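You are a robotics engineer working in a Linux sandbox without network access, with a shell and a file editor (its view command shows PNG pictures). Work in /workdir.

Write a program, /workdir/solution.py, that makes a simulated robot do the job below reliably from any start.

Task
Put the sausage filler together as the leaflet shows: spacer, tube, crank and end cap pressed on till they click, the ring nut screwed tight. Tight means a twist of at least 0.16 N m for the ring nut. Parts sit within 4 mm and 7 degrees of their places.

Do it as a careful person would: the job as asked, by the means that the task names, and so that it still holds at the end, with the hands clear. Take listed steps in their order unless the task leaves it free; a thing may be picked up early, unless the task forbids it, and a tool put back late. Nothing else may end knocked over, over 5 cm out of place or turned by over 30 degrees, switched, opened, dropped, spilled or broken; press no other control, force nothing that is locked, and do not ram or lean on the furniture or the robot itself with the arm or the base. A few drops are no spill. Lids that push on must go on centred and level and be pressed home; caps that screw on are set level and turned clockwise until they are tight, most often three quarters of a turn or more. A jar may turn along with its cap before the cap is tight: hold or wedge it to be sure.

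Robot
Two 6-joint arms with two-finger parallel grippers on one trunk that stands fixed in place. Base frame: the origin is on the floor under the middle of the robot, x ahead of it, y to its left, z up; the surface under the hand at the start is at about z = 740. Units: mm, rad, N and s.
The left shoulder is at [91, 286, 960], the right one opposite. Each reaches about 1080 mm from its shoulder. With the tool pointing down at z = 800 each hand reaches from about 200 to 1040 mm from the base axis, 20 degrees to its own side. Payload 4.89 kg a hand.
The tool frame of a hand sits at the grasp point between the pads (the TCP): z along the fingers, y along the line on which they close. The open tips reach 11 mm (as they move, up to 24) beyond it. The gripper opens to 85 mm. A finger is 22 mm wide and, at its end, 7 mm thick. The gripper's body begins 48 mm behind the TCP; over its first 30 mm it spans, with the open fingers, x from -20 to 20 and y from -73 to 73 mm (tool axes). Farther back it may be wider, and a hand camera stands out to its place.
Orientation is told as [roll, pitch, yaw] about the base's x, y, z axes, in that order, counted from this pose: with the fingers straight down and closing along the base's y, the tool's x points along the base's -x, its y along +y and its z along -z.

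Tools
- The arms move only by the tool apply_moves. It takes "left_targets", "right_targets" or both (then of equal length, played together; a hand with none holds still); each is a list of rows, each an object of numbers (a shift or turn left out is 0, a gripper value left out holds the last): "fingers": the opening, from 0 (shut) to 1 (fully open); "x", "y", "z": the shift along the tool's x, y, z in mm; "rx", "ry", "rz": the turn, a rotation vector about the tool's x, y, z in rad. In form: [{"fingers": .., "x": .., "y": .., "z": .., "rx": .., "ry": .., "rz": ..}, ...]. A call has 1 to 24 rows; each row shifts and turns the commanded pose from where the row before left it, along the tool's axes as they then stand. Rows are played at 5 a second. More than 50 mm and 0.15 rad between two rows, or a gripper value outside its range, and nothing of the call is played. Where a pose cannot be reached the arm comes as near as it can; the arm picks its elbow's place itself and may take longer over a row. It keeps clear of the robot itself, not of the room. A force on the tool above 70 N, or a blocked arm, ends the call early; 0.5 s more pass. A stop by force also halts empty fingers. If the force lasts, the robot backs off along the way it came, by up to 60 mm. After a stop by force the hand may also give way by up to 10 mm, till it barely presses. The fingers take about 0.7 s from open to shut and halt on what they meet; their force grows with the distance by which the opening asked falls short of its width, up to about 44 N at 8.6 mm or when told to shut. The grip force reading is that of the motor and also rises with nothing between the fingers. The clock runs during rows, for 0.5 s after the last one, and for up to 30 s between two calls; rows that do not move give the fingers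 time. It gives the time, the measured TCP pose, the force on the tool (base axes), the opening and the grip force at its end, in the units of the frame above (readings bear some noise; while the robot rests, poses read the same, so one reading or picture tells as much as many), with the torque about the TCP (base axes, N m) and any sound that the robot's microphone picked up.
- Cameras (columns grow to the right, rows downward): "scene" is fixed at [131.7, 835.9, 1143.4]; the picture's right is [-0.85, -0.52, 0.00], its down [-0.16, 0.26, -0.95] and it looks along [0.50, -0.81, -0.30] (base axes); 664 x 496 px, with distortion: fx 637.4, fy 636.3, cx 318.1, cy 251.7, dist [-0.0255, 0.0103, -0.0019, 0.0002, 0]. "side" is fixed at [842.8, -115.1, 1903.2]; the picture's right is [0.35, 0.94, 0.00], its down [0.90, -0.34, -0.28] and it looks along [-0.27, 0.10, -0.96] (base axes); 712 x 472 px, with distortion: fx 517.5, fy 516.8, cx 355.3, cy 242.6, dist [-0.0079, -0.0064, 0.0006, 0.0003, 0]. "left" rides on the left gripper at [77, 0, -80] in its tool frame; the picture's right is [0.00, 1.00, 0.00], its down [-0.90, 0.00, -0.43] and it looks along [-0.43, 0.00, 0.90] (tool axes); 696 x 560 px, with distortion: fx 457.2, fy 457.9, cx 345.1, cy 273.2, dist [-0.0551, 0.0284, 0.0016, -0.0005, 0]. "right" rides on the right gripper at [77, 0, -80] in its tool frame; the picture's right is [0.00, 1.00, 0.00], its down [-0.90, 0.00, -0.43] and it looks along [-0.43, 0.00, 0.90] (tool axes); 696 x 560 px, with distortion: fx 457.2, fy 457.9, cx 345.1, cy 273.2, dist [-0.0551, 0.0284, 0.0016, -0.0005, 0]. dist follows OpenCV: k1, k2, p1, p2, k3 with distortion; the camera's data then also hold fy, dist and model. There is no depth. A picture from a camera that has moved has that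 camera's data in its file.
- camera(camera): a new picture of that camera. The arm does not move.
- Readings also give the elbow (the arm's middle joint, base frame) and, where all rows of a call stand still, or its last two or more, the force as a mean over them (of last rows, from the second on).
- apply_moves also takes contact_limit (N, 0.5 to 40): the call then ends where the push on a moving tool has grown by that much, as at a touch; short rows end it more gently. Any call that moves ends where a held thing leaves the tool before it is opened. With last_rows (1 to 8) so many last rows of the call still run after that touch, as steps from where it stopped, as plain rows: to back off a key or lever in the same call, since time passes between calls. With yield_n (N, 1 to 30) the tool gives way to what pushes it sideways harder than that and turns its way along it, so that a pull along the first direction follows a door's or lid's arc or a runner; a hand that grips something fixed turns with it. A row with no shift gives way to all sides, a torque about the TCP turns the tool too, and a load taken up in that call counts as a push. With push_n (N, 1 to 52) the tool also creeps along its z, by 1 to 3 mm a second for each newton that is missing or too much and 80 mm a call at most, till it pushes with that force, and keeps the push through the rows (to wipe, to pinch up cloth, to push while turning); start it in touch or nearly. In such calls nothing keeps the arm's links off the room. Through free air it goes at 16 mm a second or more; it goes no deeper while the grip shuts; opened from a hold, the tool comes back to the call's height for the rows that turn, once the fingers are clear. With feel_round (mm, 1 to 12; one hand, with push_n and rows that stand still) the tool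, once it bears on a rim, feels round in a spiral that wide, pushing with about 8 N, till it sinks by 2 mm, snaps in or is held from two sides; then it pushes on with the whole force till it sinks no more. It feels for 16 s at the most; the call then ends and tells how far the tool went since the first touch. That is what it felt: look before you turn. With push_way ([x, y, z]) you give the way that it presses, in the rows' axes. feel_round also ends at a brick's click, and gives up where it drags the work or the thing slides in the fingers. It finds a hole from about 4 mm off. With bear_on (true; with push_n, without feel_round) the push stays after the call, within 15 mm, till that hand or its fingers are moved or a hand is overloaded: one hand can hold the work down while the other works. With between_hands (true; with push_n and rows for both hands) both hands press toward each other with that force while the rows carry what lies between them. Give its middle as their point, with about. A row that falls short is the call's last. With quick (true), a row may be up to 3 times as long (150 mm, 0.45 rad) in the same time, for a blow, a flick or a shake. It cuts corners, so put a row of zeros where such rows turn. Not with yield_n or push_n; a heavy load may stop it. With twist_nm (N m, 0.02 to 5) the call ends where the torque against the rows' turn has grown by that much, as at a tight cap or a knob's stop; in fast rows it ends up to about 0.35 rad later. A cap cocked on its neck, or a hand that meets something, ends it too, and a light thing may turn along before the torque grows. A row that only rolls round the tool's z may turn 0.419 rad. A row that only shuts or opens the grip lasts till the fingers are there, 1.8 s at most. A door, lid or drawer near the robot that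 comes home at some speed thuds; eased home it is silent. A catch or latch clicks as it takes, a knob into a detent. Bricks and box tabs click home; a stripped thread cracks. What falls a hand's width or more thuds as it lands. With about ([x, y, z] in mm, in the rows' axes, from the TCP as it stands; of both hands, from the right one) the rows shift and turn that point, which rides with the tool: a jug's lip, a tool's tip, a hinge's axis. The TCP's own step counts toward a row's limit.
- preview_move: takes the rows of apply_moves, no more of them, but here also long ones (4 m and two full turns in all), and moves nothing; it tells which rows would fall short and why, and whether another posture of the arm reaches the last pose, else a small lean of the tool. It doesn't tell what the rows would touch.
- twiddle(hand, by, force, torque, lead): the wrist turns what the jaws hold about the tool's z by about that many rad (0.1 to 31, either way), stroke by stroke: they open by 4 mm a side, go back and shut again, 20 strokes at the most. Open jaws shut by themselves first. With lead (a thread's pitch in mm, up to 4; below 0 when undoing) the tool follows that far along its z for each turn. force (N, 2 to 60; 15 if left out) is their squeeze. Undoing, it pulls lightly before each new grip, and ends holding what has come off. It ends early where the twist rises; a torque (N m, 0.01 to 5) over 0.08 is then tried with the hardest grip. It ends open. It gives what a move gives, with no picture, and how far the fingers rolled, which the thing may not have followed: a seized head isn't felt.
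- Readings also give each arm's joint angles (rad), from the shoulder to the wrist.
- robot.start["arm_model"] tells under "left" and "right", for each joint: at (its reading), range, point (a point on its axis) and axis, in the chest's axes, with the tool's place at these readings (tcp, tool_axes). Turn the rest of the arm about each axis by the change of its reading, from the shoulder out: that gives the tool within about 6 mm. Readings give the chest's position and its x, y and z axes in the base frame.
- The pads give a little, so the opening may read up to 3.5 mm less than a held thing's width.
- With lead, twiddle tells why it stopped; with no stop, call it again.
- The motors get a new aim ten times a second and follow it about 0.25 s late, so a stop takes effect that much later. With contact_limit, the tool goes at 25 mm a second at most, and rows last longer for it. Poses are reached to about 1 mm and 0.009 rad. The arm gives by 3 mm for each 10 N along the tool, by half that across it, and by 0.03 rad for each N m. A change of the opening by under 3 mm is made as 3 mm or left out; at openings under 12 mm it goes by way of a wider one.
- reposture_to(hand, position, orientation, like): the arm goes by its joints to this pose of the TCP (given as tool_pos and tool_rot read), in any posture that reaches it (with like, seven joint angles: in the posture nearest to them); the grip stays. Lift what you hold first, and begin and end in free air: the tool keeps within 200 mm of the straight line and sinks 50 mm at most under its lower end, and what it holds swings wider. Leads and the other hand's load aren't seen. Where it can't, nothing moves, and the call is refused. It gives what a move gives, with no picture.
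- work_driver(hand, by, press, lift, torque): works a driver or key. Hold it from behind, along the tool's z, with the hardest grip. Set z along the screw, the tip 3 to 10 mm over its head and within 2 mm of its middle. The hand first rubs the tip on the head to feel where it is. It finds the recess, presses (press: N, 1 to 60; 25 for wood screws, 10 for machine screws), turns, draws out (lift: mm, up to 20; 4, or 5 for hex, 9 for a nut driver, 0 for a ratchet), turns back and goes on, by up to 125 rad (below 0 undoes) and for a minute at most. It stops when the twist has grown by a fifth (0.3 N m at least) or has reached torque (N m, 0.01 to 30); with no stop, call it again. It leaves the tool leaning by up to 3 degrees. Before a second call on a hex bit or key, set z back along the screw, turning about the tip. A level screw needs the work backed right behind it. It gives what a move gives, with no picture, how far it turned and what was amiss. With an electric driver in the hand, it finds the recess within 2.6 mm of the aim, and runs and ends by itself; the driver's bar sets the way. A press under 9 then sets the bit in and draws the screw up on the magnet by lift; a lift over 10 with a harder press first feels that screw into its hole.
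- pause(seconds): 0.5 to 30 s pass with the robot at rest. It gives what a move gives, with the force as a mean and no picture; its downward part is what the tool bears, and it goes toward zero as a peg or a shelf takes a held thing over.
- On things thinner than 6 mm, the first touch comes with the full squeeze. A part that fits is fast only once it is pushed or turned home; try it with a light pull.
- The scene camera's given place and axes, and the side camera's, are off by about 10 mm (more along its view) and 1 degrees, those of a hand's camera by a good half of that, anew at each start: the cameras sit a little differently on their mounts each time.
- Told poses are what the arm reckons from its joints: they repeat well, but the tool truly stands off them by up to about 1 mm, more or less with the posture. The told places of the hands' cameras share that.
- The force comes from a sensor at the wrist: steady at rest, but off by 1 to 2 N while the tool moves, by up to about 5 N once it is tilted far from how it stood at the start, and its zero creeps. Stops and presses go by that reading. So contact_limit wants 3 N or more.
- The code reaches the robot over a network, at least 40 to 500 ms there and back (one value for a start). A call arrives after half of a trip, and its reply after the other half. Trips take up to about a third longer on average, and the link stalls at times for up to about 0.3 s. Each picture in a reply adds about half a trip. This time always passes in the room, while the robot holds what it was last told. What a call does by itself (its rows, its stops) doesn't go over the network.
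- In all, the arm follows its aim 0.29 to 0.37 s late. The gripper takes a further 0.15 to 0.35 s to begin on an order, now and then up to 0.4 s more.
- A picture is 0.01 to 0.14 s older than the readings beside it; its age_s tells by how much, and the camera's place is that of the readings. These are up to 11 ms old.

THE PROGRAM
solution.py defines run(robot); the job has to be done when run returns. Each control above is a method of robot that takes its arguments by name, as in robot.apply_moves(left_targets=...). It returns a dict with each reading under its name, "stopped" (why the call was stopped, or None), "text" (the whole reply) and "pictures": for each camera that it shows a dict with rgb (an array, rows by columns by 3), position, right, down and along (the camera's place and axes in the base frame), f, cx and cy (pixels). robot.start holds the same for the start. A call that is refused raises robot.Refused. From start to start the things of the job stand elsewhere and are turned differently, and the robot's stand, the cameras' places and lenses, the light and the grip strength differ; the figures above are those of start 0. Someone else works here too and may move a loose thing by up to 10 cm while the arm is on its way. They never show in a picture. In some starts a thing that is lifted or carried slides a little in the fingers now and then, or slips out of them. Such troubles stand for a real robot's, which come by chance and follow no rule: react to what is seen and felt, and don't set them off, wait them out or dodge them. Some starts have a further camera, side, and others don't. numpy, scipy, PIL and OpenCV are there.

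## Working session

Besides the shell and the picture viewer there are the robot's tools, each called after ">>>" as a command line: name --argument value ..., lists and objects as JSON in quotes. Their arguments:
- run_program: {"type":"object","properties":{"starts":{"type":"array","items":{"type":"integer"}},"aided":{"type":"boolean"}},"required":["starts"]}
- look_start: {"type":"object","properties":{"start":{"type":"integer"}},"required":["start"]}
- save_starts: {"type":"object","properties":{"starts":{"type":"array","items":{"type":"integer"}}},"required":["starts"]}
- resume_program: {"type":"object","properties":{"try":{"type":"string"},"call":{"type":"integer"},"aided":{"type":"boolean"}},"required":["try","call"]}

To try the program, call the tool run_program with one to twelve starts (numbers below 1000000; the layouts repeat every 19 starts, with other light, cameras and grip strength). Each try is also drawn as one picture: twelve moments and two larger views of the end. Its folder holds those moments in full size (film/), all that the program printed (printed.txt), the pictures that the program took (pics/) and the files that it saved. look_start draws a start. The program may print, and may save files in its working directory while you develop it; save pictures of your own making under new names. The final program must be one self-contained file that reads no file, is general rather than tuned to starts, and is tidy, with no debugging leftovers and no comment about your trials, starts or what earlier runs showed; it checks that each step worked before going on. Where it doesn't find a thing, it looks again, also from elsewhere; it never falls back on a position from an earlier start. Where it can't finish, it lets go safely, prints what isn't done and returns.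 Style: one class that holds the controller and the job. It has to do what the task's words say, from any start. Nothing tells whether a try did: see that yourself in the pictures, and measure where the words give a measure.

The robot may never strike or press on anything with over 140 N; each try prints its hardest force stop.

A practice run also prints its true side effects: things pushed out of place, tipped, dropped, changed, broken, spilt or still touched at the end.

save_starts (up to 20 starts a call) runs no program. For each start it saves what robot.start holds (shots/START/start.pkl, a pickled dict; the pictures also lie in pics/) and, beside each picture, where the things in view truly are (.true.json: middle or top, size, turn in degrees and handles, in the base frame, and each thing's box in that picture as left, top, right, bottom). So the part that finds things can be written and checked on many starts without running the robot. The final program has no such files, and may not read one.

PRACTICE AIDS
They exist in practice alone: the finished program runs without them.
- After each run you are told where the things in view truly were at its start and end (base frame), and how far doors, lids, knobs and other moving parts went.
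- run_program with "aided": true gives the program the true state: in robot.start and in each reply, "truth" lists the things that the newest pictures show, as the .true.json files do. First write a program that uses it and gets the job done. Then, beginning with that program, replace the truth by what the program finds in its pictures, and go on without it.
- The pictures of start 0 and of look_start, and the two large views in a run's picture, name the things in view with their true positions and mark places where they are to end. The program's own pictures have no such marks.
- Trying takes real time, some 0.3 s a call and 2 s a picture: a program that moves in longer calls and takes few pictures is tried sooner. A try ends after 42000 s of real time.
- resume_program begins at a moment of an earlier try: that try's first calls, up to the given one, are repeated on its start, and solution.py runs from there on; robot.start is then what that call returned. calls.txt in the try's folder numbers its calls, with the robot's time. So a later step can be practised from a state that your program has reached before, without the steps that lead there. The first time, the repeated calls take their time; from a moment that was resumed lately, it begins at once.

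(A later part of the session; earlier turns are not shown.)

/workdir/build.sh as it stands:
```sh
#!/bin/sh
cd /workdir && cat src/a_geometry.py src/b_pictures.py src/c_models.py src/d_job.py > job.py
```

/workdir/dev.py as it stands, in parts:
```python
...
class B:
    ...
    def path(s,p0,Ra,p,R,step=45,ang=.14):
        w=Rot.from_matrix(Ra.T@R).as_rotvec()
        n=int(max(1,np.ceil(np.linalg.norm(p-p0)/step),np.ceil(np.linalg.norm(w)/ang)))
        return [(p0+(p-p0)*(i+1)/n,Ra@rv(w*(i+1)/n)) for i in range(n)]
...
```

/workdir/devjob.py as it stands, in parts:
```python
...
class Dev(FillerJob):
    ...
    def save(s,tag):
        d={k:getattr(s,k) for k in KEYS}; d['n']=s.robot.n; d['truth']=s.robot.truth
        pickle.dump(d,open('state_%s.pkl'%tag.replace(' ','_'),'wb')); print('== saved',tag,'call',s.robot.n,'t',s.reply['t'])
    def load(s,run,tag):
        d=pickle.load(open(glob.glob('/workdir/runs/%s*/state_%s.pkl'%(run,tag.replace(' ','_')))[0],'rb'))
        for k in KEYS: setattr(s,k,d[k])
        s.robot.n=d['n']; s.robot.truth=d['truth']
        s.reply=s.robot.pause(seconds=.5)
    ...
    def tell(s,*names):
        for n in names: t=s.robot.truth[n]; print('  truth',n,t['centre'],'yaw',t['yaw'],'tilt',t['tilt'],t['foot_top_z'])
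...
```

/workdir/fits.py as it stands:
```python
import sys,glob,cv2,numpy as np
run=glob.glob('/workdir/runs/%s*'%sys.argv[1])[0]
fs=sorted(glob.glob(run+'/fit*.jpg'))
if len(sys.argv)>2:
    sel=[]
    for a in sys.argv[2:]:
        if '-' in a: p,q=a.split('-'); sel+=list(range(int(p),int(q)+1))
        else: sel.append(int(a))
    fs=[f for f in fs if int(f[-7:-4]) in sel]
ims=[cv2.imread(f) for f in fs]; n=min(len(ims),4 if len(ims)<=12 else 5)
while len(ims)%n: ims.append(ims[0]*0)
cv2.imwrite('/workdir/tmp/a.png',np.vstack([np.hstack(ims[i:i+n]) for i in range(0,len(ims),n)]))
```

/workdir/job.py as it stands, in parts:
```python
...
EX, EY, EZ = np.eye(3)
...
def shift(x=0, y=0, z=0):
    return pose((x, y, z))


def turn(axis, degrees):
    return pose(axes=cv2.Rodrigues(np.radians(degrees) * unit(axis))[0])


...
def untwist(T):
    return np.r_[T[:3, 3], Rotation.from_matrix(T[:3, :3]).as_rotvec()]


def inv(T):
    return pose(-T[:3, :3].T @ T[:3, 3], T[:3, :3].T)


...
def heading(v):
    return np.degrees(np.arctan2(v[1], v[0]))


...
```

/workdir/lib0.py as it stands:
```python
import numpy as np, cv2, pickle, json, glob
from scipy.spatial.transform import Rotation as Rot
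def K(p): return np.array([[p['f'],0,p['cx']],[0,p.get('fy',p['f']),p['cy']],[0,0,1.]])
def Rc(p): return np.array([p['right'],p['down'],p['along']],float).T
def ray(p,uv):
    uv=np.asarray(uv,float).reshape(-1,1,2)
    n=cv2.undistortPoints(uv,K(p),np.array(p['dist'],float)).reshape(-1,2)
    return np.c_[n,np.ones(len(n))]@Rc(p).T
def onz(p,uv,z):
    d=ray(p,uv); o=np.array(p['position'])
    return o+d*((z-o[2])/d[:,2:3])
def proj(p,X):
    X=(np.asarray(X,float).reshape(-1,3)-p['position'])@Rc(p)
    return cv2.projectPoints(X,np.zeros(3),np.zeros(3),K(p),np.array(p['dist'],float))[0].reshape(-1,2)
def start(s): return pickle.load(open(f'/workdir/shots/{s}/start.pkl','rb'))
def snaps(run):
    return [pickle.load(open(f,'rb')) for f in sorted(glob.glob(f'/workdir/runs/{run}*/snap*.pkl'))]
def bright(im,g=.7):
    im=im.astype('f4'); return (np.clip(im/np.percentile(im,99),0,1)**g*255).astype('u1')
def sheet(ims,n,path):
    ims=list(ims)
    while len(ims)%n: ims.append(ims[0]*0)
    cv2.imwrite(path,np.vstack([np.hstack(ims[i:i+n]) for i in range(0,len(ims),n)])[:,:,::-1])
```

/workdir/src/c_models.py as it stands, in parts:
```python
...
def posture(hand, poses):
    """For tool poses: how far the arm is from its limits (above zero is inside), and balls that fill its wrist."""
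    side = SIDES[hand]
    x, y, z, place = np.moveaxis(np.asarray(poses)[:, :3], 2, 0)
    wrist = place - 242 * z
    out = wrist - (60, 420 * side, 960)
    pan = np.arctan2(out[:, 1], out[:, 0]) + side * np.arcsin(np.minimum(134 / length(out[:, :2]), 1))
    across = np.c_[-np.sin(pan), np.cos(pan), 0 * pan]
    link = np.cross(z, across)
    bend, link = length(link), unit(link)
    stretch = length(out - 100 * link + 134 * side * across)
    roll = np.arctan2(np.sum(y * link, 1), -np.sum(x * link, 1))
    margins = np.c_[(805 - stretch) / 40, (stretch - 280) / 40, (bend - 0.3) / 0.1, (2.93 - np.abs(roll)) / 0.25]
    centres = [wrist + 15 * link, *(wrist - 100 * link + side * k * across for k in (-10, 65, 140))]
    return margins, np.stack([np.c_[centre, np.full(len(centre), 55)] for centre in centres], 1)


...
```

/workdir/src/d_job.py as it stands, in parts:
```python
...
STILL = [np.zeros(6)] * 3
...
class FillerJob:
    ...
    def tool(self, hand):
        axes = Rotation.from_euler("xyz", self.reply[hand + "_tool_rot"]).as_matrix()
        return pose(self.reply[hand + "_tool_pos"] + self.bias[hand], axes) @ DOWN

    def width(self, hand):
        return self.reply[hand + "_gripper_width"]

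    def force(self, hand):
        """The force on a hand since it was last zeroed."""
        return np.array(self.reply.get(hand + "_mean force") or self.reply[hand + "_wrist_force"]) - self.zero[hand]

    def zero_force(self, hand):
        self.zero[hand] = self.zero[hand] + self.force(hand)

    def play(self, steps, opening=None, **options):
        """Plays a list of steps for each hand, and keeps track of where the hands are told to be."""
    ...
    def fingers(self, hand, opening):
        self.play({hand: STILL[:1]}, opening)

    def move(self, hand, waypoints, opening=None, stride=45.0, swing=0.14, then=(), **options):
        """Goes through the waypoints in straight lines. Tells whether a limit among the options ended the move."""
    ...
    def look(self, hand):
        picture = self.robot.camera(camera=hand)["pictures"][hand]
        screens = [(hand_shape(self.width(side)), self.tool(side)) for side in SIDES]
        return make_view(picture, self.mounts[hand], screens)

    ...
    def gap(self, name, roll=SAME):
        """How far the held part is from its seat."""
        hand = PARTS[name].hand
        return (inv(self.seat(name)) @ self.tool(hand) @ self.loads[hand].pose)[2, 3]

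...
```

>>> resume_program --try "018_start8" --call 197 --aided true

```text
start 8: the program crashed; ended at 434 s after 14 calls; force stops 0; side effects: sf nut is still touched; picture: runs/019_start8/film.png
truly, at the start (base frame, mm): filler stand middle [673.0, -73.0, 790.0], turned -164.0 degrees; filler barrel middle [797.0, -324.0, 807.0], turned -87.0 degrees; lock pin middle [605.0, 164.0, 763.0], turned -93.0 degrees; feed auger middle [805.0, 206.0, 767.0], turned -3.0 degrees; thrust collar middle [572.0, -363.0, 749.0], turned -102.0 degrees; feed hopper middle [796.0, -463.0, 768.0], turned -162.0 degrees; meat pusher middle [686.0, -462.0, 789.0], turned 125.0 degrees; star spacer middle [687.0, 289.0, 752.0], turned -37.0 degrees; sausage tube middle [703.0, 155.0, 782.0], turned -93.0 degrees; ring nut middle [575.0, 291.0, 759.0], turned -175.0 degrees; hand crank middle [683.0, -359.0, 774.0], turned -89.0 degrees; end cap middle [647.0, -562.0, 749.0], turned 48.0 degrees; green tray middle [701.0, 220.0, 754.0], turned -93.0 degrees; orange tray middle [708.0, -382.0, 755.0], turned -89.0 degrees
truly, at the end (base frame, mm): filler stand middle [618.0, -29.0, 790.0], turned -90.0 degrees; filler barrel middle [618.0, -34.0, 875.0], turned -91.0 degrees; lock pin middle [611.0, -29.0, 823.0], turned -90.0 degrees; feed auger middle [618.0, -49.0, 867.0], turned 4.0 degrees; thrust collar middle [572.0, -363.0, 749.0], turned -102.0 degrees; feed hopper middle [796.0, -463.0, 768.0], turned -162.0 degrees; meat pusher middle [686.0, -462.0, 789.0], turned 125.0 degrees; star spacer middle [618.0, 13.0, 868.0], turned -180.0 degrees; sausage tube middle [618.0, 51.0, 868.0], turned 180.0 degrees; ring nut middle [618.0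, 18.0, 868.0], turned 0.0 degrees; hand crank middle [683.0, -359.0, 774.0], turned -89.0 degrees; end cap middle [647.0, -562.0, 749.0], turned 48.0 degrees; green tray middle [700.0, 220.0, 754.0], turned -93.0 degrees; orange tray middle [708.0, -382.0, 755.0], turned -89.0 degrees; sausage filler leaflet middle [1002.0, -181.0, 873.0], turned -90.0 degrees
w 58.4  
  #201 t416.6 l 21 {'contact_limit': 6} [619.1, 29.2, 874.7] F [0.3, 0.8, -3.0] T [-0.04, -0.07, -0.05] w 58.4 stopped in row 17 (left hand): CONTACT 
gap 7.257010614645058
  truth ring nut [618.0, 19.0, 868.0] yaw 0.0 tilt 90 [830.0, 906.0]
  truth barrel [618.0, -34.0, 875.0] yaw 112.0 tilt 90 [811.0, 938.0]
== saved nut on call 202 t 416.6
  #203 t418.8 l 4  [619.1, 29.3, 874.7] F [2.51, 2.11, -2.71] T [0.01, -0.05, 0.12] w 58.4  
0 gap 7.35 twist 0.032 [2.16 3.29 0.21]
  #204 t420.8 l 5  [617.7, 28.9, 875.2] F [1.41, 3.54, -4.35] T [0.17, -0.13, 0.13] w 58.4  
-12 gap 6.94 twist 0.122 [ 1.06  4.72 -1.43]
  #205 t422.7 l 5  [616.2, 29.0, 875.0] F [1.82, 4.54, -2.4] T [0.21, -0.07, 0.15] w 58.4  
-24 gap 7.03 twist 0.062 [1.47 5.72 0.52]
  #206 t424.6 l 5  [614.9, 28.7, 874.6] F [1.19, 5.84, -1.23] T [0.21, -0.08, 0.17] w 58.4  
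-36 gap 6.72 twist 0.079 [0.84 7.02 1.69]
  #207 t426.5 l 5  [613.6, 28.5, 874.2] F [-1.88, 7.56, -1.12] T [0.24, -0.13, -0.03] w 58.4  
-48 gap 6.55 twist 0.145 [-2.23  8.74  1.8 ]
  #208 t428.5 l 5  [612.5, 28.5, 872.8] F [-1.14, 9.63, -0.26] T [0.35, -0.04, 0.05] w 58.4  
-60 gap 6.53 twist 0.042 [-1.49 10.81  2.66]
  #209 t430.4 l 5  [612.0, 28.6, 871.5] F [-2.07, 10.91, 0.1] T [0.24, -0.08, -0.09] w 58.4  
-72 gap 6.62 twist 0.085 [-2.42 12.09  3.02]
  #210 t432.3 l 5  [611.1, 28.6, 870.0] F [-3.81, 11.06, 0.38] T [0.4, -0.07, -0.01] w 58.4  
-84 gap 6.67 twist 0.073 [-4.16 12.24  3.3 ]
  #211 t433.8 l 5  [610.8, 28.3, 869.5] F [-2.51, 9.17, -5.74] T [0.18, -0.06, 0.24] w 58.4 stopped in row 4 (left hand): the arm was blocked (forearm on something outside) {'the left forearm leant on something, up to 51 N': '', 'stops so far': 1, 'TEXT': ['the left forearm leant on something, up to 51 N', 'stops so far: 1']}
Traceback (most recent call last):
  File "solution.py", line 22, in run
    j.move(h,[at(g-1.5,roll0+a)],then=STILL); g=j.gap(n); print(a,'gap %.2f'%g,'twist %.3f'%twist_now(),j.force(h))
    ~~~~~~^^^^^^^^^^^^^^^^^^^^^^^^^^^^^^^^^^
  File "/workdir/job.py", line 611, in move
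    raise Trouble(f"the {hand} arm was stopped ({stopped})")
job.Trouble: the left arm was stopped (stopped in row 4 (left hand): the arm was blocked (forearm on something outside); the commanded pose is now the measured one)
```

```bash
cd /workdir && cut -c1-350 runs/019_start8/printed.txt | head -90; python fits.py 018 5-12
```

```text
roll0 159.95218373613304 [-0.19  0.15 96.94] tool [[ -0.12   0.98  -0.13 618.96]
 [  0.71  -0.    -0.71 118.91]
 [ -0.7   -0.18  -0.69 872.96]
 [  0.     0.     0.     1.  ]]
-180:inf -170:inf -160:inf -150:inf -140:inf -130:inf -120:inf -110:inf -100:inf -90:0.7 -80:0.1 -70:0.1 -60:0.1 -50:0.1 -40:0.1 -30:0.1 -20:0.1 -10:0.1 0:0.1 10:0.1 20:0.1 30:0.1 40:0.1 50:0.1 60:0.2 70:0.3 80:0.4 90:0.9 100:inf 110:inf 120:inf 130:inf 140:inf 150:inf 160:inf 170:inf   #199 t410.6 l 14 {'contact_limit': 6} [618.3, 51.1, 874.0] F [
  #200 t412.4 l 4  [618.5, 50.2, 873.9] F [0.35, -1.18, -2.92] T [-0.14, -0.08, -0.07] w 58.4  
  #201 t416.6 l 21 {'contact_limit': 6} [619.1, 29.2, 874.7] F [0.3, 0.8, -3.0] T [-0.04, -0.07, -0.05] w 58.4 stopped in row 17 (left hand): CONTACT 
gap 7.257010614645058
  truth ring nut [618.0, 19.0, 868.0] yaw 0.0 tilt 90 [830.0, 906.0]
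  truth barrel [618.0, -34.0, 875.0] yaw 112.0 tilt 90 [811.0, 938.0]
== saved nut on call 202 t 416.6
  #203 t418.8 l 4  [619.1, 29.3, 874.7] F [2.51, 2.11, -2.71] T [0.01, -0.05, 0.12] w 58.4  
0 gap 7.35 twist 0.032 [2.16 3.29 0.21]
  #204 t420.8 l 5  [617.7, 28.9, 875.2] F [1.41, 3.54, -4.35] T [0.17, -0.13, 0.13] w 58.4  
-12 gap 6.94 twist 0.122 [ 1.06  4.72 -1.43]
  #205 t422.7 l 5  [616.2, 29.0, 875.0] F [1.82, 4.54, -2.4] T [0.21, -0.07, 0.15] w 58.4  
-24 gap 7.03 twist 0.062 [1.47 5.72 0.52]
  #206 t424.6 l 5  [614.9, 28.7, 874.6] F [1.19, 5.84, -1.23] T [0.21, -0.08, 0.17] w 58.4  
-36 gap 6.72 twist 0.079 [0.84 7.02 1.69]
  #207 t426.5 l 5  [613.6, 28.5, 874.2] F [-1.88, 7.56, -1.12] T [0.24, -0.13, -0.03] w 58.4  
-48 gap 6.55 twist 0.145 [-2.23  8.74  1.8 ]
  #208 t428.5 l 5  [612.5, 28.5, 872.8] F [-1.14, 9.63, -0.26] T [0.35, -0.04, 0.05] w 58.4  
-60 gap 6.53 twist 0.042 [-1.49 10.81  2.66]
  #209 t430.4 l 5  [612.0, 28.6, 871.5] F [-2.07, 10.91, 0.1] T [0.24, -0.08, -0.09] w 58.4  
-72 gap 6.62 twist 0.085 [-2.42 12.09  3.02]
  #210 t432.3 l 5  [611.1, 28.6, 870.0] F [-3.81, 11.06, 0.38] T [0.4, -0.07, -0.01] w 58.4  
-84 gap 6.67 twist 0.073 [-4.16 12.24  3.3 ]
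  #211 t433.8 l 5  [610.8, 28.3, 869.5] F [-2.51, 9.17, -5.74] T [0.18, -0.06, 0.24] w 58.4 stopped in row 4 (left hand): the arm was blocked (forearm on something outside) {'the left forearm leant on something, up to 51 N': '', 'stops so far': 1, 'TEXT': ['the left forearm leant on something, up to 51 N', 'stops so far: 1']}
Traceback (most recent call last):
  File "solution.py", line 22, in run
    j.move(h,[at(g-1.5,roll0+a)],then=STILL); g=j.gap(n); print(a,'gap %.2f'%g,'twist %.3f'%twist_now(),j.force(h))
    ~~~~~~^^^^^^^^^^^^^^^^^^^^^^^^^^^^^^^^^^
  File "/workdir/job.py", line 611, in move
    raise Trouble(f"the {hand} arm was stopped ({stopped})")
job.Trouble: the left arm was stopped (stopped in row 4 (left hand): the arm was blocked (forearm on something outside); the commanded pose is now the measured one)
```

View /workdir/tmp/a.png

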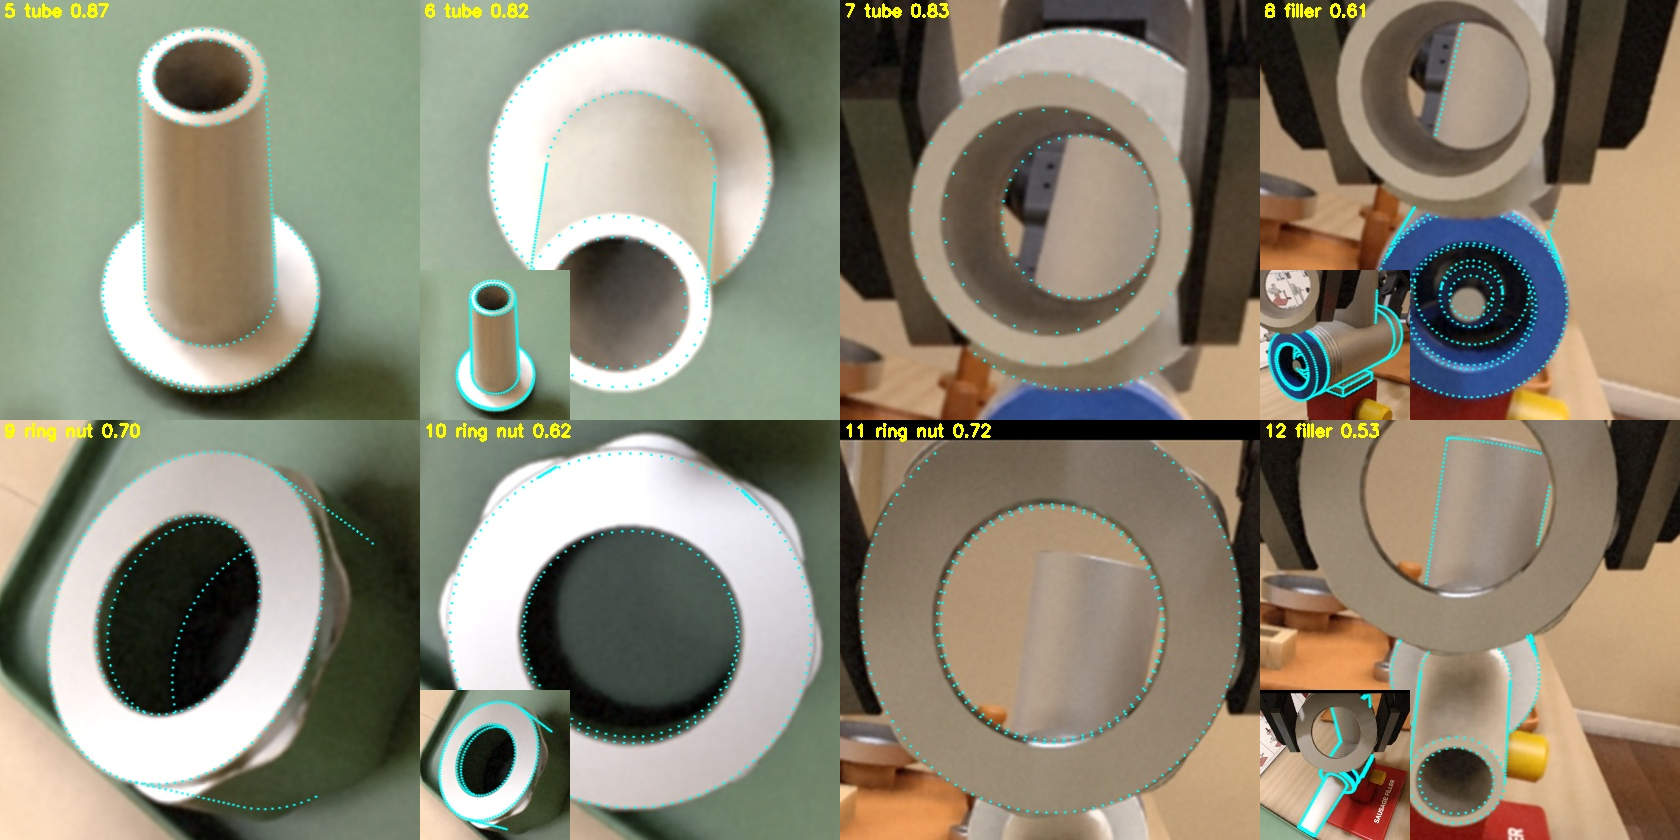

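View /workdir/runs/019_start8/film.png

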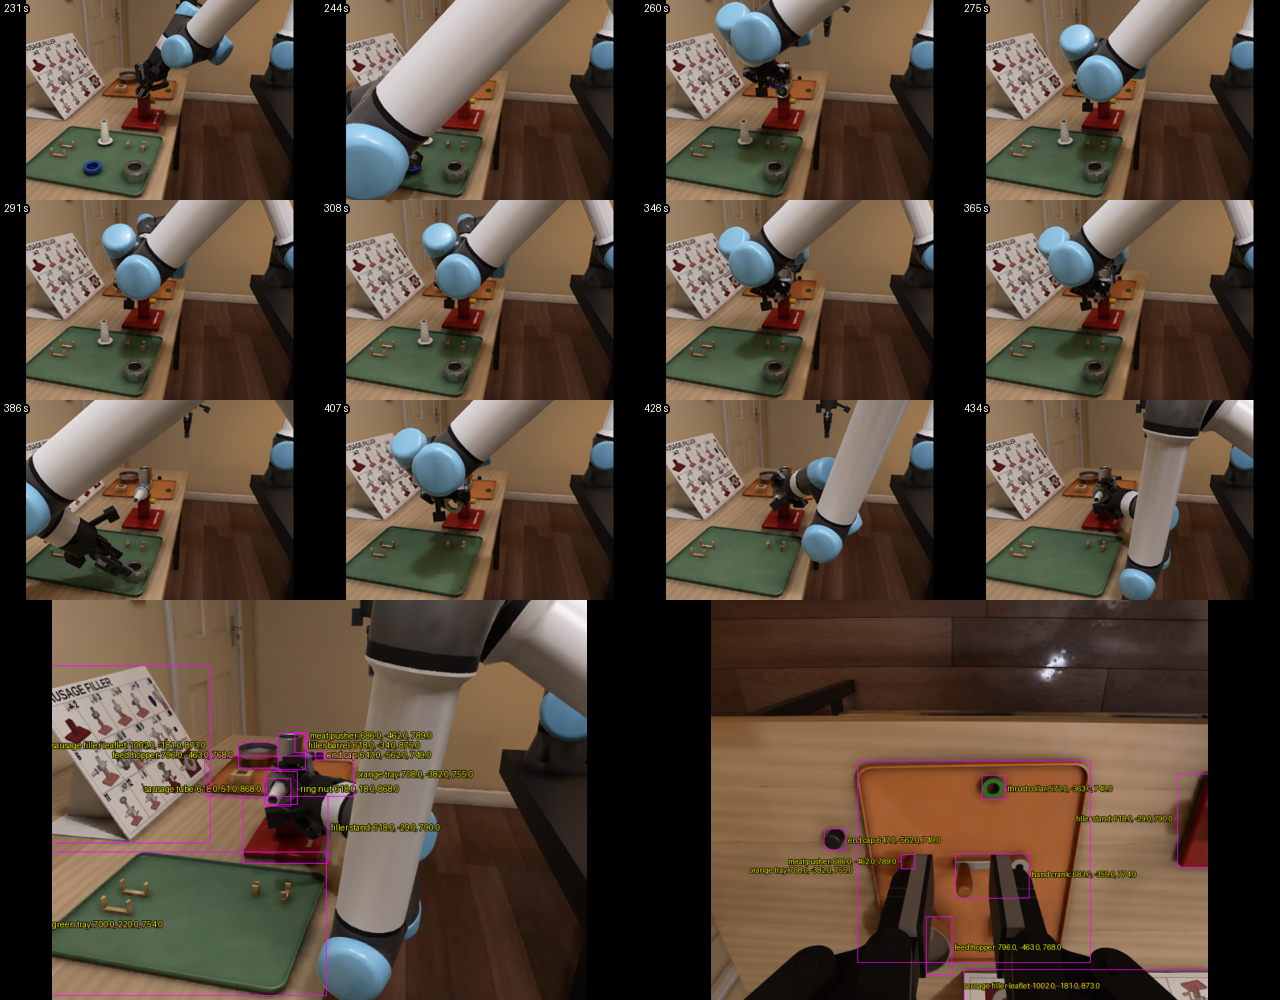

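```bash
cd /workdir && cat kin.py; python - <<'EOF'
import pickle
s=pickle.load(open('/workdir/shots/0/start.pkl','rb'))
import pprint; pprint.pprint(s['arm_model']['left'],width=200)
EOF
```

```text
import numpy as np
from scipy.spatial.transform import Rotation as Rot
R0=np.diag([-1.,1,-1])
def rot(rpy): return Rot.from_euler('xyz',rpy).as_matrix()@R0
def rv(v): return Rot.from_rotvec(v).as_matrix()
class Arm:
    def __init__(s,m,chest):
        k=[0,1,3,4,5,6]
        s.q0=np.array(m['at'])[k]; s.rng=np.array(m['range'])[k]
        s.P=np.array(m['point'])[k]+chest; s.A=np.array(m['axis'])[k]; s.A/=np.linalg.norm(s.A,axis=1)[:,None]
        s.tcp=np.array(m['tcp'])+chest; s.Rt=np.array(m['tool_axes']).T
    def fk(s,q):
        R=np.eye(3); t=np.zeros(3); P=[];A=[]
        for i in range(6):
            P.append(R@s.P[i]+t); A.append(R@s.A[i])
            Ri=rv(s.A[i]*(q[i]-s.q0[i]))
            t=R@(s.P[i]-Ri@s.P[i])+t; R=R@Ri
        return R@s.tcp+t,R@s.Rt,np.array(P),np.array(A)
    def ik(s,p,R,q,it=40):
        q=np.array(q,float)
        for _ in range(it):
            pp,RR,P,A=s.fk(q)
            e=np.r_[(p-pp)/300,Rot.from_matrix(R@RR.T).as_rotvec()]
            if np.linalg.norm(e)<1e-4: return q,True
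            J=np.vstack([np.cross(A,pp-P).T/300,A.T])
            d=np.linalg.solve(J.T@J+1e-4*np.eye(6),J.T@e)
            q=np.clip(q+d/max(1,np.abs(d).max()/.3),s.rng[:,0],s.rng[:,1])
        return q,False
{'at': [-0.22881, -0.22759, 0.0, 1.98671, 1.75877, 1.5701, -0.22881],
 'axis': [[0.0, 0.0, -1.0], [-0.2268, 0.974, 0.0], [0.0, 0.0, 0.0], [-0.2268, 0.974, 0.0], [0.2268, -0.974, 0.0], [0.974, 0.2268, -0.0003], [0.0001, 0.0008, 1.0]],
 'point': [[60.0, 420.0, 0.0], [91.3, 285.6, 0.0], [91.3, 285.6, 0.0], [-31.8, 391.4, 414.0], [343.3, 478.8, 340.7], [372.1, 355.1, 340.7], [469.4, 377.7, 240.6]],
 'range': [[-2.96706, 2.96706], [-1.65806, 1.95477], [0.0, 0.0], [0.03491, 2.86234], [-1.15192, 4.76475], [-2.96706, 2.96706], [-3.05433, 3.05433]],
 'slides': [False, False, False, False, False, False, False],
 'tcp': [469.4, 377.6, 98.6],
 'tool_axes': [[-1.0, 0.0001, 0.0001], [0.0001, 1.0, -0.0008], [-0.0001, -0.0008, -1.0]]}
```

```bash
cd /workdir && sed -i 's/np.full(len(centre), 55)/np.full(len(centre), 68)/' src/c_models.py && ./build.sh && cat > solution.py <<'EOF'
import sys; sys.path.insert(0,'/workdir')
from devjob import *
def run(robot):
    j=Dev(robot); j.load('019','nut on')
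    n='ring nut'; h='left'; load=j.loads[h]
    seat=j.seat(n)
    now=inv(seat)@j.tool(h)@load.pose; roll0=heading(now[:,0])
    def at(gap,roll): return seat@turn(EZ,roll0+roll)@shift(z=gap)@inv(load.pose)
    way=-seat[:3,2]
    def twist_now():
        t=np.array(j.reply['left_torque']); f=np.array(j.reply['left_wrist_force'])
        arm=j.tool(h)[:3,3]-seat[:3,3]
        return (t+np.cross(arm,f)/1000)@way
    def roll(): return (heading((inv(seat)@j.tool(h)@load.pose)[:,0])-roll0+180)%360-180
    r=0
    for k in range(12):
        g=j.gap(n)
        st=j.move(h,[at(g-(1 if k==0 else 0)-3*(r-a)/360,a) for a in np.arange(r-5,-61,-5)],twist_nm=0.25)
        j.play({h:STILL})
        print(k,st,'roll %.1f gap %.2f'%(roll(),j.gap(n)),'twist %.3f'%twist_now(),j.force(h),j.width(h)); j.look(h); j.tell(n,'barrel'); j.save('stroke%d'%k)
        if st: break
        g=j.gap(n); j.fingers(h,76); j.move(h,[at(g,a) for a in range(-52,61,8)],then=STILL); j.zero_force(h); print('  open twist %.3f'%twist_now()); j.fingers(h,0); r=60;  print('  shut twist %.3f'%twist_now(),j.force(h),j.width(h))
    r=roll(); g=j.gap(n)
    for a in range(1,16):
        j.play({h:[untwist(inv(j.aims[h])@at(g,r-1.5*a))]+STILL}); j.aims[h]=at(g,r-1.5*a)
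        print(a,'roll %.1f gap %.2f'%(roll(),j.gap(n)),'twist %.3f'%twist_now(),j.force(h),j.width(h))
    j.look(h); j.tell(n,'barrel','stand')
EOF
```

```text
(no output)
```

>>> resume_program --try "019_start8" --call 202 --aided true

```text
start 8: the program ran to its end; ended at 451 s after 20 calls; force stops 0; side effects: sf nut is still touched; picture: runs/020_start8/film.png
truly, at the start (base frame, mm): filler stand middle [673.0, -73.0, 790.0], turned -164.0 degrees; filler barrel middle [797.0, -324.0, 807.0], turned -87.0 degrees; lock pin middle [605.0, 164.0, 763.0], turned -93.0 degrees; feed auger middle [805.0, 206.0, 767.0], turned -3.0 degrees; thrust collar middle [572.0, -363.0, 749.0], turned -102.0 degrees; feed hopper middle [796.0, -463.0, 768.0], turned -162.0 degrees; meat pusher middle [686.0, -462.0, 789.0], turned 125.0 degrees; star spacer middle [687.0, 289.0, 752.0], turned -37.0 degrees; sausage tube middle [703.0, 155.0, 782.0], turned -93.0 degrees; ring nut middle [575.0, 291.0, 759.0], turned -175.0 degrees; hand crank middle [683.0, -359.0, 774.0], turned -89.0 degrees; end cap middle [647.0, -562.0, 749.0], turned 48.0 degrees; green tray middle [701.0, 220.0, 754.0], turned -93.0 degrees; orange tray middle [708.0, -382.0, 755.0], turned -89.0 degrees
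truly, at the end (base frame, mm): filler stand middle [618.0, -29.0, 790.0], turned -90.0 degrees; filler barrel middle [618.0, -33.0, 875.0], turned 92.0 degrees; lock pin middle [611.0, -29.0, 823.0], turned -90.0 degrees; feed auger middle [619.0, -48.0, 868.0], turned -13.0 degrees; thrust collar middle [572.0, -363.0, 749.0], turned -102.0 degrees; feed hopper middle [796.0, -463.0, 768.0], turned -162.0 degrees; meat pusher middle [686.0, -462.0, 789.0], turned 125.0 degrees; star spacer middle [618.0, 14.0, 868.0], turned -179.0 degrees; sausage tube middle [617.0, 52.0, 867.0], turned -178.0 degrees; ring nut middle [618.0, 19.0, 868.0], turned 1.0 degrees; hand crank middle [683.0, -359.0, 774.0], turned -89.0 degrees; end cap middle [647.0, -562.0, 749.0], turned 48.0 degrees; green tray middle [700.0, 220.0, 754.0], turned -93.0 degrees; orange tray middle [708.0, -382.0, 755.0], turned -89.0 degrees; sausage filler leaflet middle [1002.0, -181.0, 873.0], turned -90.0 degrees
  #204 t422.1 l 12 {'twist_nm': 0.25} [613.3, 28.7, 872.9] F [0.3, 0.2, -1.4] T [0.14, -0.04, 0.11] w 58.4 stopped in row 12 (left hand): the torque grew by the amount asked 
0 True roll -59.5 gap 6.84 twist 0.062 [0.14 1.12 1.98] 58.4
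  truth ring nut [618.0, 19.0, 868.0] yaw 0.0 tilt 90 [834.0, 902.0]
  truth barrel [619.0, -34.0, 875.0] yaw -94.0 tilt 90 [811.0, 938.0]
== saved stroke0 call 206 t 423.7
1 roll -61.2 gap 6.85 twist 0.074 [0.65 1.23 2.95] 58.4
2 roll -62.1 gap 6.96 twist 0.081 [-0.59  0.67  3.78] 58.4
3 roll -63.9 gap 7.05 twist 0.032 [-1.44  0.53  2.38] 58.4
4 roll -65.4 gap 7.06 twist 0.073 [-1.6   0.51  0.29] 58.4
5 roll -66.9 gap 7.24 twist 0.054 [-1.03  1.79  2.23] 58.4
6 roll -68.4 gap 6.96 twist 0.045 [-1.21  3.22  0.65] 58.4
7 roll -70.0 gap 7.34 twist 0.032 [-0.94  1.95  3.26] 58.4
8 roll -71.5 gap 6.95 twist 0.059 [-1.7   2.95  0.47] 58.4
9 roll -73.1 gap 7.34 twist -0.000 [-1.05  2.31  2.96] 58.4
10 roll -74.4 gap 7.24 twist 0.019 [-1.07  1.8   2.53] 58.4
11 roll -75.8 gap 7.05 twist 0.049 [-1.8   2.95  0.66] 58.4
12 roll -77.4 gap 7.34 twist 0.011 [-1.42  2.21  2.8 ] 58.4
13 roll -79.0 gap 7.15 twist 0.092 [-1.42  3.07  2.76] 58.4
14 roll -80.5 gap 7.24 twist 0.096 [-1.83  2.87  1.53] 58.4
15 roll -82.1 gap 7.34 twist 0.044 [-2.41  4.18  2.99] 58.4
  truth ring nut [618.0, 19.0, 868.0] yaw 1.0 tilt 91 [832.0, 903.0]
  truth barrel [618.0, -33.0, 875.0] yaw 92.0 tilt 91 [811.0, 939.0]
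  truth stand [618.0, -29.0, 790.0] yaw -90.0 tilt 0 [740.0, 840.0]
```

```bash
cd /workdir && cut -c1-250 runs/020_start8/printed.txt | grep -v "saved\|truth barrel" | head -90
```

```text
  #204 t422.1 l 12 {'twist_nm': 0.25} [613.3, 28.7, 872.9] F [0.3, 0.2, -1.4] T [0.14, -0.04, 0.11] w 58.4 stopped in row 12 (left hand): the torque grew by the amount asked 
0 True roll -59.5 gap 6.84 twist 0.062 [0.14 1.12 1.98] 58.4
  truth ring nut [618.0, 19.0, 868.0] yaw 0.0 tilt 90 [834.0, 902.0]
1 roll -61.2 gap 6.85 twist 0.074 [0.65 1.23 2.95] 58.4
2 roll -62.1 gap 6.96 twist 0.081 [-0.59  0.67  3.78] 58.4
3 roll -63.9 gap 7.05 twist 0.032 [-1.44  0.53  2.38] 58.4
4 roll -65.4 gap 7.06 twist 0.073 [-1.6   0.51  0.29] 58.4
5 roll -66.9 gap 7.24 twist 0.054 [-1.03  1.79  2.23] 58.4
6 roll -68.4 gap 6.96 twist 0.045 [-1.21  3.22  0.65] 58.4
7 roll -70.0 gap 7.34 twist 0.032 [-0.94  1.95  3.26] 58.4
8 roll -71.5 gap 6.95 twist 0.059 [-1.7   2.95  0.47] 58.4
9 roll -73.1 gap 7.34 twist -0.000 [-1.05  2.31  2.96] 58.4
10 roll -74.4 gap 7.24 twist 0.019 [-1.07  1.8   2.53] 58.4
11 roll -75.8 gap 7.05 twist 0.049 [-1.8   2.95  0.66] 58.4
12 roll -77.4 gap 7.34 twist 0.011 [-1.42  2.21  2.8 ] 58.4
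13 roll -79.0 gap 7.15 twist 0.092 [-1.42  3.07  2.76] 58.4
14 roll -80.5 gap 7.24 twist 0.096 [-1.83  2.87  1.53] 58.4
15 roll -82.1 gap 7.34 twist 0.044 [-2.41  4.18  2.99] 58.4
  truth ring nut [618.0, 19.0, 868.0] yaw 1.0 tilt 91 [832.0, 903.0]
  truth stand [618.0, -29.0, 790.0] yaw -90.0 tilt 0 [740.0, 840.0]
```

```bash
cd /workdir && sed -i 's/twist_nm=0.25/twist_nm=0.5/; s/        if st: break/        if twist_now()>0.3: break/; s/for k in range(12)/for k in range(14)/' solution.py
```

```text
(no output)
```

>>> resume_program --try "019_start8" --call 202 --aided true

```text
start 8: the program ran to its end; ended at 669 s after 108 calls; force stops 0; side effects: sf nut is still touched; picture: runs/021_start8/film.png
truly, at the start (base frame, mm): filler stand middle [673.0, -73.0, 790.0], turned -164.0 degrees; filler barrel middle [797.0, -324.0, 807.0], turned -87.0 degrees; lock pin middle [605.0, 164.0, 763.0], turned -93.0 degrees; feed auger middle [805.0, 206.0, 767.0], turned -3.0 degrees; thrust collar middle [572.0, -363.0, 749.0], turned -102.0 degrees; feed hopper middle [796.0, -463.0, 768.0], turned -162.0 degrees; meat pusher middle [686.0, -462.0, 789.0], turned 125.0 degrees; star spacer middle [687.0, 289.0, 752.0], turned -37.0 degrees; sausage tube middle [703.0, 155.0, 782.0], turned -93.0 degrees; ring nut middle [575.0, 291.0, 759.0], turned -175.0 degrees; hand crank middle [683.0, -359.0, 774.0], turned -89.0 degrees; end cap middle [647.0, -562.0, 749.0], turned 48.0 degrees; green tray middle [701.0, 220.0, 754.0], turned -93.0 degrees; orange tray middle [708.0, -382.0, 755.0], turned -89.0 degrees
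truly, at the end (base frame, mm): filler stand middle [618.0, -29.0, 790.0], turned -90.0 degrees; filler barrel middle [616.0, -33.0, 875.0], turned 179.0 degrees; lock pin middle [611.0, -29.0, 823.0], turned -90.0 degrees; feed auger middle [617.0, -48.0, 868.0], turned -1.0 degrees; thrust collar middle [572.0, -363.0, 749.0], turned -102.0 degrees; feed hopper middle [796.0, -463.0, 768.0], turned -162.0 degrees; meat pusher middle [686.0, -462.0, 789.0], turned 125.0 degrees; star spacer middle [616.0, 13.0, 869.0], turned -180.0 degrees; sausage tube middle [616.0, 51.0, 869.0], turned -180.0 degrees; ring nut middle [616.0, 14.0, 869.0], turned 0.0 degrees; hand crank middle [683.0, -359.0, 774.0], turned -89.0 degrees; end cap middle [647.0, -562.0, 749.0], turned 48.0 degrees; green tray middle [700.0, 220.0, 754.0], turned -93.0 degrees; orange tray middle [708.0, -382.0, 755.0], turned -89.0 degrees; sausage filler leaflet middle [1002.0, -181.0, 873.0], turned -90.0 degrees
m': 0.5} [623.1, 30.1, 870.9] F [4.5, -1.2, -5.9] T [-0.38, -0.05, 0.18] w 58.4 stopped in row 3 (left hand): the torque grew by the amount asked 
11 True roll 54.5 gap 8.15 twist 0.013 [ 3.35 -0.51 -0.1 ] 58.4
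  truth ring nut [618.0, 14.0, 868.0] yaw 0.0 tilt 90 [831.0, 906.0]
  truth barrel [618.0, -33.0, 875.0] yaw 6.0 tilt 90 [811.0, 938.0]
== saved stroke11 call 276 t 599.7
  open twist -0.344
  shut twist -0.281 [ 0.36  0.19 -0.54] 58.9
  #281 t613.6 l 24 {'twist_nm': 0.5} [623.3, 30.9, 871.2] F [4.4, -1.1, -5.2] T [-0.34, -0.06, 0.01] w 58.4 stopped in row 4 (left hand): the torque grew by the amount asked 
12 True roll 53.8 gap 8.97 twist -0.038 [ 3.23 -0.05 -0.09] 58.4
  truth ring nut [618.0, 13.0, 868.0] yaw 1.0 tilt 90 [831.0, 906.0]
  truth barrel [618.0, -34.0, 875.0] yaw -3.0 tilt 90 [811.0, 938.0]
== saved stroke12 call 283 t 615.1
  open twist -0.359
  shut twist -0.339 [ 0.39  0.14 -0.5 ] 59.2
  #288 t628.9 l 24 {'twist_nm': 0.5} [623.3, 31.6, 870.4] F [5.4, -0.9, -4.8] T [-0.37, -0.07, -0.03] w 58.4 stopped in row 3 (left hand): the torque grew by the amount asked 
13 True roll 54.6 gap 9.26 twist -0.067 [3.57 0.05 0.04] 58.4
  truth ring nut [618.0, 14.0, 868.0] yaw 0.0 tilt 90 [831.0, 905.0]
  truth barrel [618.0, -33.0, 875.0] yaw 39.0 tilt 90 [811.0, 938.0]
== saved stroke13 call 290 t 630.5
  open twist -0.310
  shut twist -0.343 [ 0.36 -0.02 -0.34] 58.9
1 roll 58.9 gap 9.21 twist -0.460 [-0.3   0.23  0.83] 58.9
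2 roll 58.0 gap 9.29 twist -0.625 [-2.26  0.33  1.51] 58.9
3 roll 56.3 gap 9.19 twist -0.559 [-2.03 -0.46  0.18] 58.9
4 roll 54.9 gap 9.12 twist -0.591 [-2.3  -0.38  1.32] 58.9
5 roll 53.7 gap 9.28 twist -0.765 [-2.06  0.86  0.3 ] 58.9
6 roll 51.6 gap 9.47 twist -0.545 [-0.26  0.01  3.4 ] 58.9
7 roll 50.0 gap 9.39 twist -0.456 [-1.11 -0.16  3.48] 58.4
8 roll 48.8 gap 9.09 twist -0.495 [-1.02  0.07  3.66] 58.4
9 roll 47.4 gap 9.14 twist -0.535 [ 1.21 -0.24  0.59] 57.9
10 roll 46.4 gap 9.45 twist -0.790 [ 2.14 -0.09  3.64] 57.9
11 roll 45.4 gap 9.56 twist -1.192 [ 1.16 -0.58  3.37] 57.9
12 roll 43.9 gap 9.46 twist -1.200 [-0.25 -0.6   1.72] 57.9
13 roll 42.6 gap 9.37 twist -1.309 [-2.28  0.02 -0.17] 58.4
14 roll 41.0 gap 9.37 twist -1.315 [-0.51 -0.45  0.3 ] 58.4
15 roll 39.4 gap 9.37 twist -1.088 [-0.75 -0.33  1.2 ] 58.9
  truth ring nut [616.0, 14.0, 869.0] yaw 0.0 tilt 90 [830.0, 907.0]
  truth barrel [616.0, -33.0, 875.0] yaw 179.0 tilt 90 [811.0, 940.0]
  truth stand [618.0, -29.0, 790.0] yaw -90.0 tilt 0 [740.0, 840.0]
```

```bash
cd /workdir && cut -c1-250 runs/021_start8/printed.txt | grep -v "saved\|truth barrel" | head -90
```

```text
0 False roll -59.7 gap 6.63 twist 0.011 [-1.09  1.24 -0.83] 58.4
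  truth ring nut [618.0, 19.0, 868.0] yaw 0.0 tilt 90 [834.0, 903.0]
  open twist -0.350
  shut twist -0.299 [ 0.45  0.27 -0.4 ] 58.4
  #210 t439.3 l 24 {'twist_nm': 0.5} [614.2, 28.6, 872.4] F [-1.2, -0.3, -2.1] T [0.08, -0.19, 0.14] w 58.4 stopped in row 23 (left hand): the torque grew by the amount asked 
1 True roll -49.4 gap 6.66 twist 0.199 [-1.58  0.27  4.1 ] 58.4
  truth ring nut [617.0, 19.0, 868.0] yaw -179.0 tilt 90 [834.0, 902.0]
  open twist -0.294
  shut twist -0.347 [ 0.32  0.21 -0.47] 57.9
  #216 t456.4 l 24 {'twist_nm': 0.5} [613.9, 28.6, 872.5] F [-0.5, -1.2, -0.9] T [0.27, -0.12, 0.17] w 57.9 stopped in row 23 (left hand): the torque grew by the amount asked 
2 True roll -52.1 gap 6.83 twist 0.109 [-0.01 -0.3   5.21] 57.9
  truth ring nut [618.0, 18.0, 868.0] yaw -179.0 tilt 90 [827.0, 908.0]
  open twist -0.301
  shut twist -0.281 [ 0.1   0.17 -0.52] 57.9
  #222 t473.5 l 24 {'twist_nm': 0.5} [614.6, 29.5, 872.7] F [0.9, -0.8, -0.5] T [0.33, -0.06, 0.08] w 57.9 stopped in row 22 (left hand): the torque grew by the amount asked 
3 True roll -44.0 gap 7.69 twist 0.054 [ 1.13 -0.34  5.43] 57.9
  truth ring nut [618.0, 18.0, 868.0] yaw 0.0 tilt 91 [826.0, 910.0]
  open twist -0.400
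  shut twist -0.412 [ 0.24  0.22 -0.65] 58.9
  #228 t490.9 l 24 {'twist_nm': 0.5} [614.3, 29.5, 872.0] F [-1.0, -1.0, -1.9] T [0.13, -0.16, 0.14] w 58.9 stopped in row 24 (left hand): the torque grew by the amount asked 
4 True roll -52.6 gap 7.57 twist 0.153 [-0.84 -0.15  4.83] 58.9
  truth ring nut [618.0, 16.0, 868.0] yaw 1.0 tilt 90 [830.0, 906.0]
  open twist -0.306
  shut twist -0.307 [ 0.42  0.27 -0.54] 58.9
  #234 t508.1 l 24 {'twist_nm': 0.5} [613.7, 29.5, 872.0] F [-1.0, -1.7, -0.6] T [0.19, -0.14, 0.09] w 58.9 stopped in row 24 (left hand): the torque grew by the amount asked 
5 True roll -53.7 gap 7.48 twist 0.100 [-0.9  -0.54  5.27] 58.9
  truth ring nut [618.0, 15.0, 868.0] yaw -179.0 tilt 90 [837.0, 899.0]
  open twist -0.342
  shut twist -0.364 [ 0.45 -0.25 -0.6 ] 58.9
  #240 t523.6 l 24 {'twist_nm': 0.5} [614.9, 29.4, 873.6] F [0.2, -1.5, -1.8] T [0.15, -0.19, 0.16] w 58.4 stopped in row 20 (left hand): the torque grew by the amount asked 
6 True roll -36.5 gap 7.35 twist 0.190 [ 0.68 -0.58  3.97] 58.4
  truth ring nut [618.0, 15.0, 868.0] yaw -1.0 tilt 90 [833.0, 902.0]
  open twist -0.358
  shut twist -0.359 [ 0.34  0.13 -0.53] 58.4
  #246 t536.2 l 24 {'twist_nm': 0.5} [621.7, 29.7, 872.3] F [1.5, -1.4, -4.8] T [-0.52, 0.28, -0.11] w 57.9 stopped in row 4 (left hand): the torque grew by the amount asked 
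7 True roll 45.7 gap 7.75 twist -0.287 [ 1.65 -0.74  0.64] 57.9
  truth ring nut [617.0, 14.0, 869.0] yaw 0.0 tilt 90 [830.0, 907.0]
  open twist -0.297
  shut twist -0.277 [ 0.37  0.26 -0.47] 58.9
  #253 t551.5 l 24 {'twist_nm': 0.5} [623.8, 30.5, 870.8] F [5.6, -0.6, -5.5] T [-0.42, -0.02, 0.05] w 58.4 stopped in row 3 (left hand): the torque grew by the amount asked 
8 True roll 55.3 gap 8.36 twist 0.028 [4.21 0.58 1.22] 58.4
  truth ring nut [617.0, 14.0, 868.0] yaw 0.0 tilt 90 [830.0, 905.0]
  open twist -0.333
  shut twist -0.313 [ 0.22  0.13 -0.25] 58.9
  #260 t566.9 l 24 {'twist_nm': 0.5} [623.8, 30.0, 871.0] F [5.1, -1.4, -5.4] T [-0.37, -0.1, 0.13] w 57.9 stopped in row 4 (left hand): the torque grew by the amount asked 
9 True roll 53.1 gap 7.83 twist -0.012 [ 4.01 -0.52  0.01] 57.9
  truth ring nut [618.0, 14.0, 868.0] yaw 1.0 tilt 90 [831.0, 905.0]
  open twist -0.386
  shut twist -0.377 [ 0.54  0.22 -0.81] 59.2
  #267 t582.9 l 24 {'twist_nm': 0.5} [622.9, 29.7, 872.6] F [1.7, -2.3, -7.2] T [-0.39, 0.28, -0.13] w 57.9 stopped in row 4 (left hand): the torque grew by the amount asked 
10 True roll 45.7 gap 7.76 twist -0.342 [ 1.78 -0.67 -2.26] 57.9
  truth ring nut [617.0, 14.0, 868.0] yaw 0.0 tilt 90 [830.0, 907.0]
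  open twist -0.410
  shut twist -0.453 [ 0.63  0.49 -0.68] 59.2
  #274 t598.2 l 24 {'twist_nm': 0.5} [623.1, 30.1, 870.9] F [4.5, -1.2, -5.9] T [-0.38, -0.05, 0.18] w 58.4 stopped in row 3 (left hand): the torque grew by the amount asked 
11 True roll 54.5 gap 8.15 twist 0.013 [ 3.35 -0.51 -0.1 ] 58.4
  truth ring nut [618.0, 14.0, 868.0] yaw 0.0 tilt 90 [831.0, 906.0]
  open twist -0.344
  shut twist -0.281 [ 0.36  0.19 -0.54] 58.9
  #281 t613.6 l 24 {'twist_nm': 0.5} [623.3, 30.9, 871.2] F [4.4, -1.1, -5.2] T [-0.34, -0.06, 0.01] w 58.4 stopped in row 4 (left hand): the torque grew by the amount asked 
12 True roll 53.8 gap 8.97 twist -0.038 [ 3.23 -0.05 -0.09] 58.4
  truth ring nut [618.0, 13.0, 868.0] yaw 1.0 tilt 90 [831.0, 906.0]
  open twist -0.359
  shut twist -0.339 [ 0.39  0.14 -0.5 ] 59.2
  #288 t628.9 l 24 {'twist_nm': 0.5} [623.3, 31.6, 870.4] F [5.4, -0.9, -4.8] T [-0.37, -0.07, -0.03] w 58.4 stopped in row 3 (left hand): the torque grew by the amount asked 
13 True roll 54.6 gap 9.26 twist -0.067 [3.57 0.05 0.04] 58.4
  truth ring nut [618.0, 14.0, 868.0] yaw 0.0 tilt 90 [831.0, 905.0]
  open twist -0.310
  shut twist -0.343 [ 0.36 -0.02 -0.34] 58.9
1 roll 58.9 gap 9.21 twist -0.460 [-0.3   0.23  0.83] 58.9
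2 roll 58.0 gap 9.29 twist -0.625 [-2.26  0.33  1.51] 58.9
3 roll 56.3 gap 9.19 twist -0.559 [-2.03 -0.46  0.18] 58.9
4 roll 54.9 gap 9.12 twist -0.591 [-2.3  -0.38  1.32] 58.9
5 roll 53.7 gap 9.28 twist -0.765 [-2.06  0.86  0.3 ] 58.9
6 roll 51.6 gap 9.47 twist -0.545 [-0.26  0.01  3.4 ] 58.9
7 roll 50.0 gap 9.39 twist -0.456 [-1.11 -0.16  3.48] 58.4
8 roll 48.8 gap 9.09 twist -0.495 [-1.02  0.07  3.66] 58.4
9 roll 47.4 gap 9.14 twist -0.535 [ 1.21 -0.24  0.59] 57.9
10 roll 46.4 gap 9.45 twist -0.790 [ 2.14 -0.09  3.64] 57.9
11 roll 45.4 gap 9.56 twist -1.192 [ 1.16 -0.58  3.37] 57.9
12 roll 43.9 gap 9.46 twist -1.200 [-0.25 -0.6   1.72] 57.9
13 roll 42.6 gap 9.37 twist -1.309 [-2.28  0.02 -0.17] 58.4
14 roll 41.0 gap 9.37 twist -1.315 [-0.51 -0.45  0.3 ] 58.4
15 roll 39.4 gap 9.37 twist -1.088 [-0.75 -0.33  1.2 ] 58.9
  truth ring nut [616.0, 14.0, 869.0] yaw 0.0 tilt 90 [830.0, 907.0]
  truth stand [618.0, -29.0, 790.0] yaw -90.0 tilt 0 [740.0, 840.0]
```

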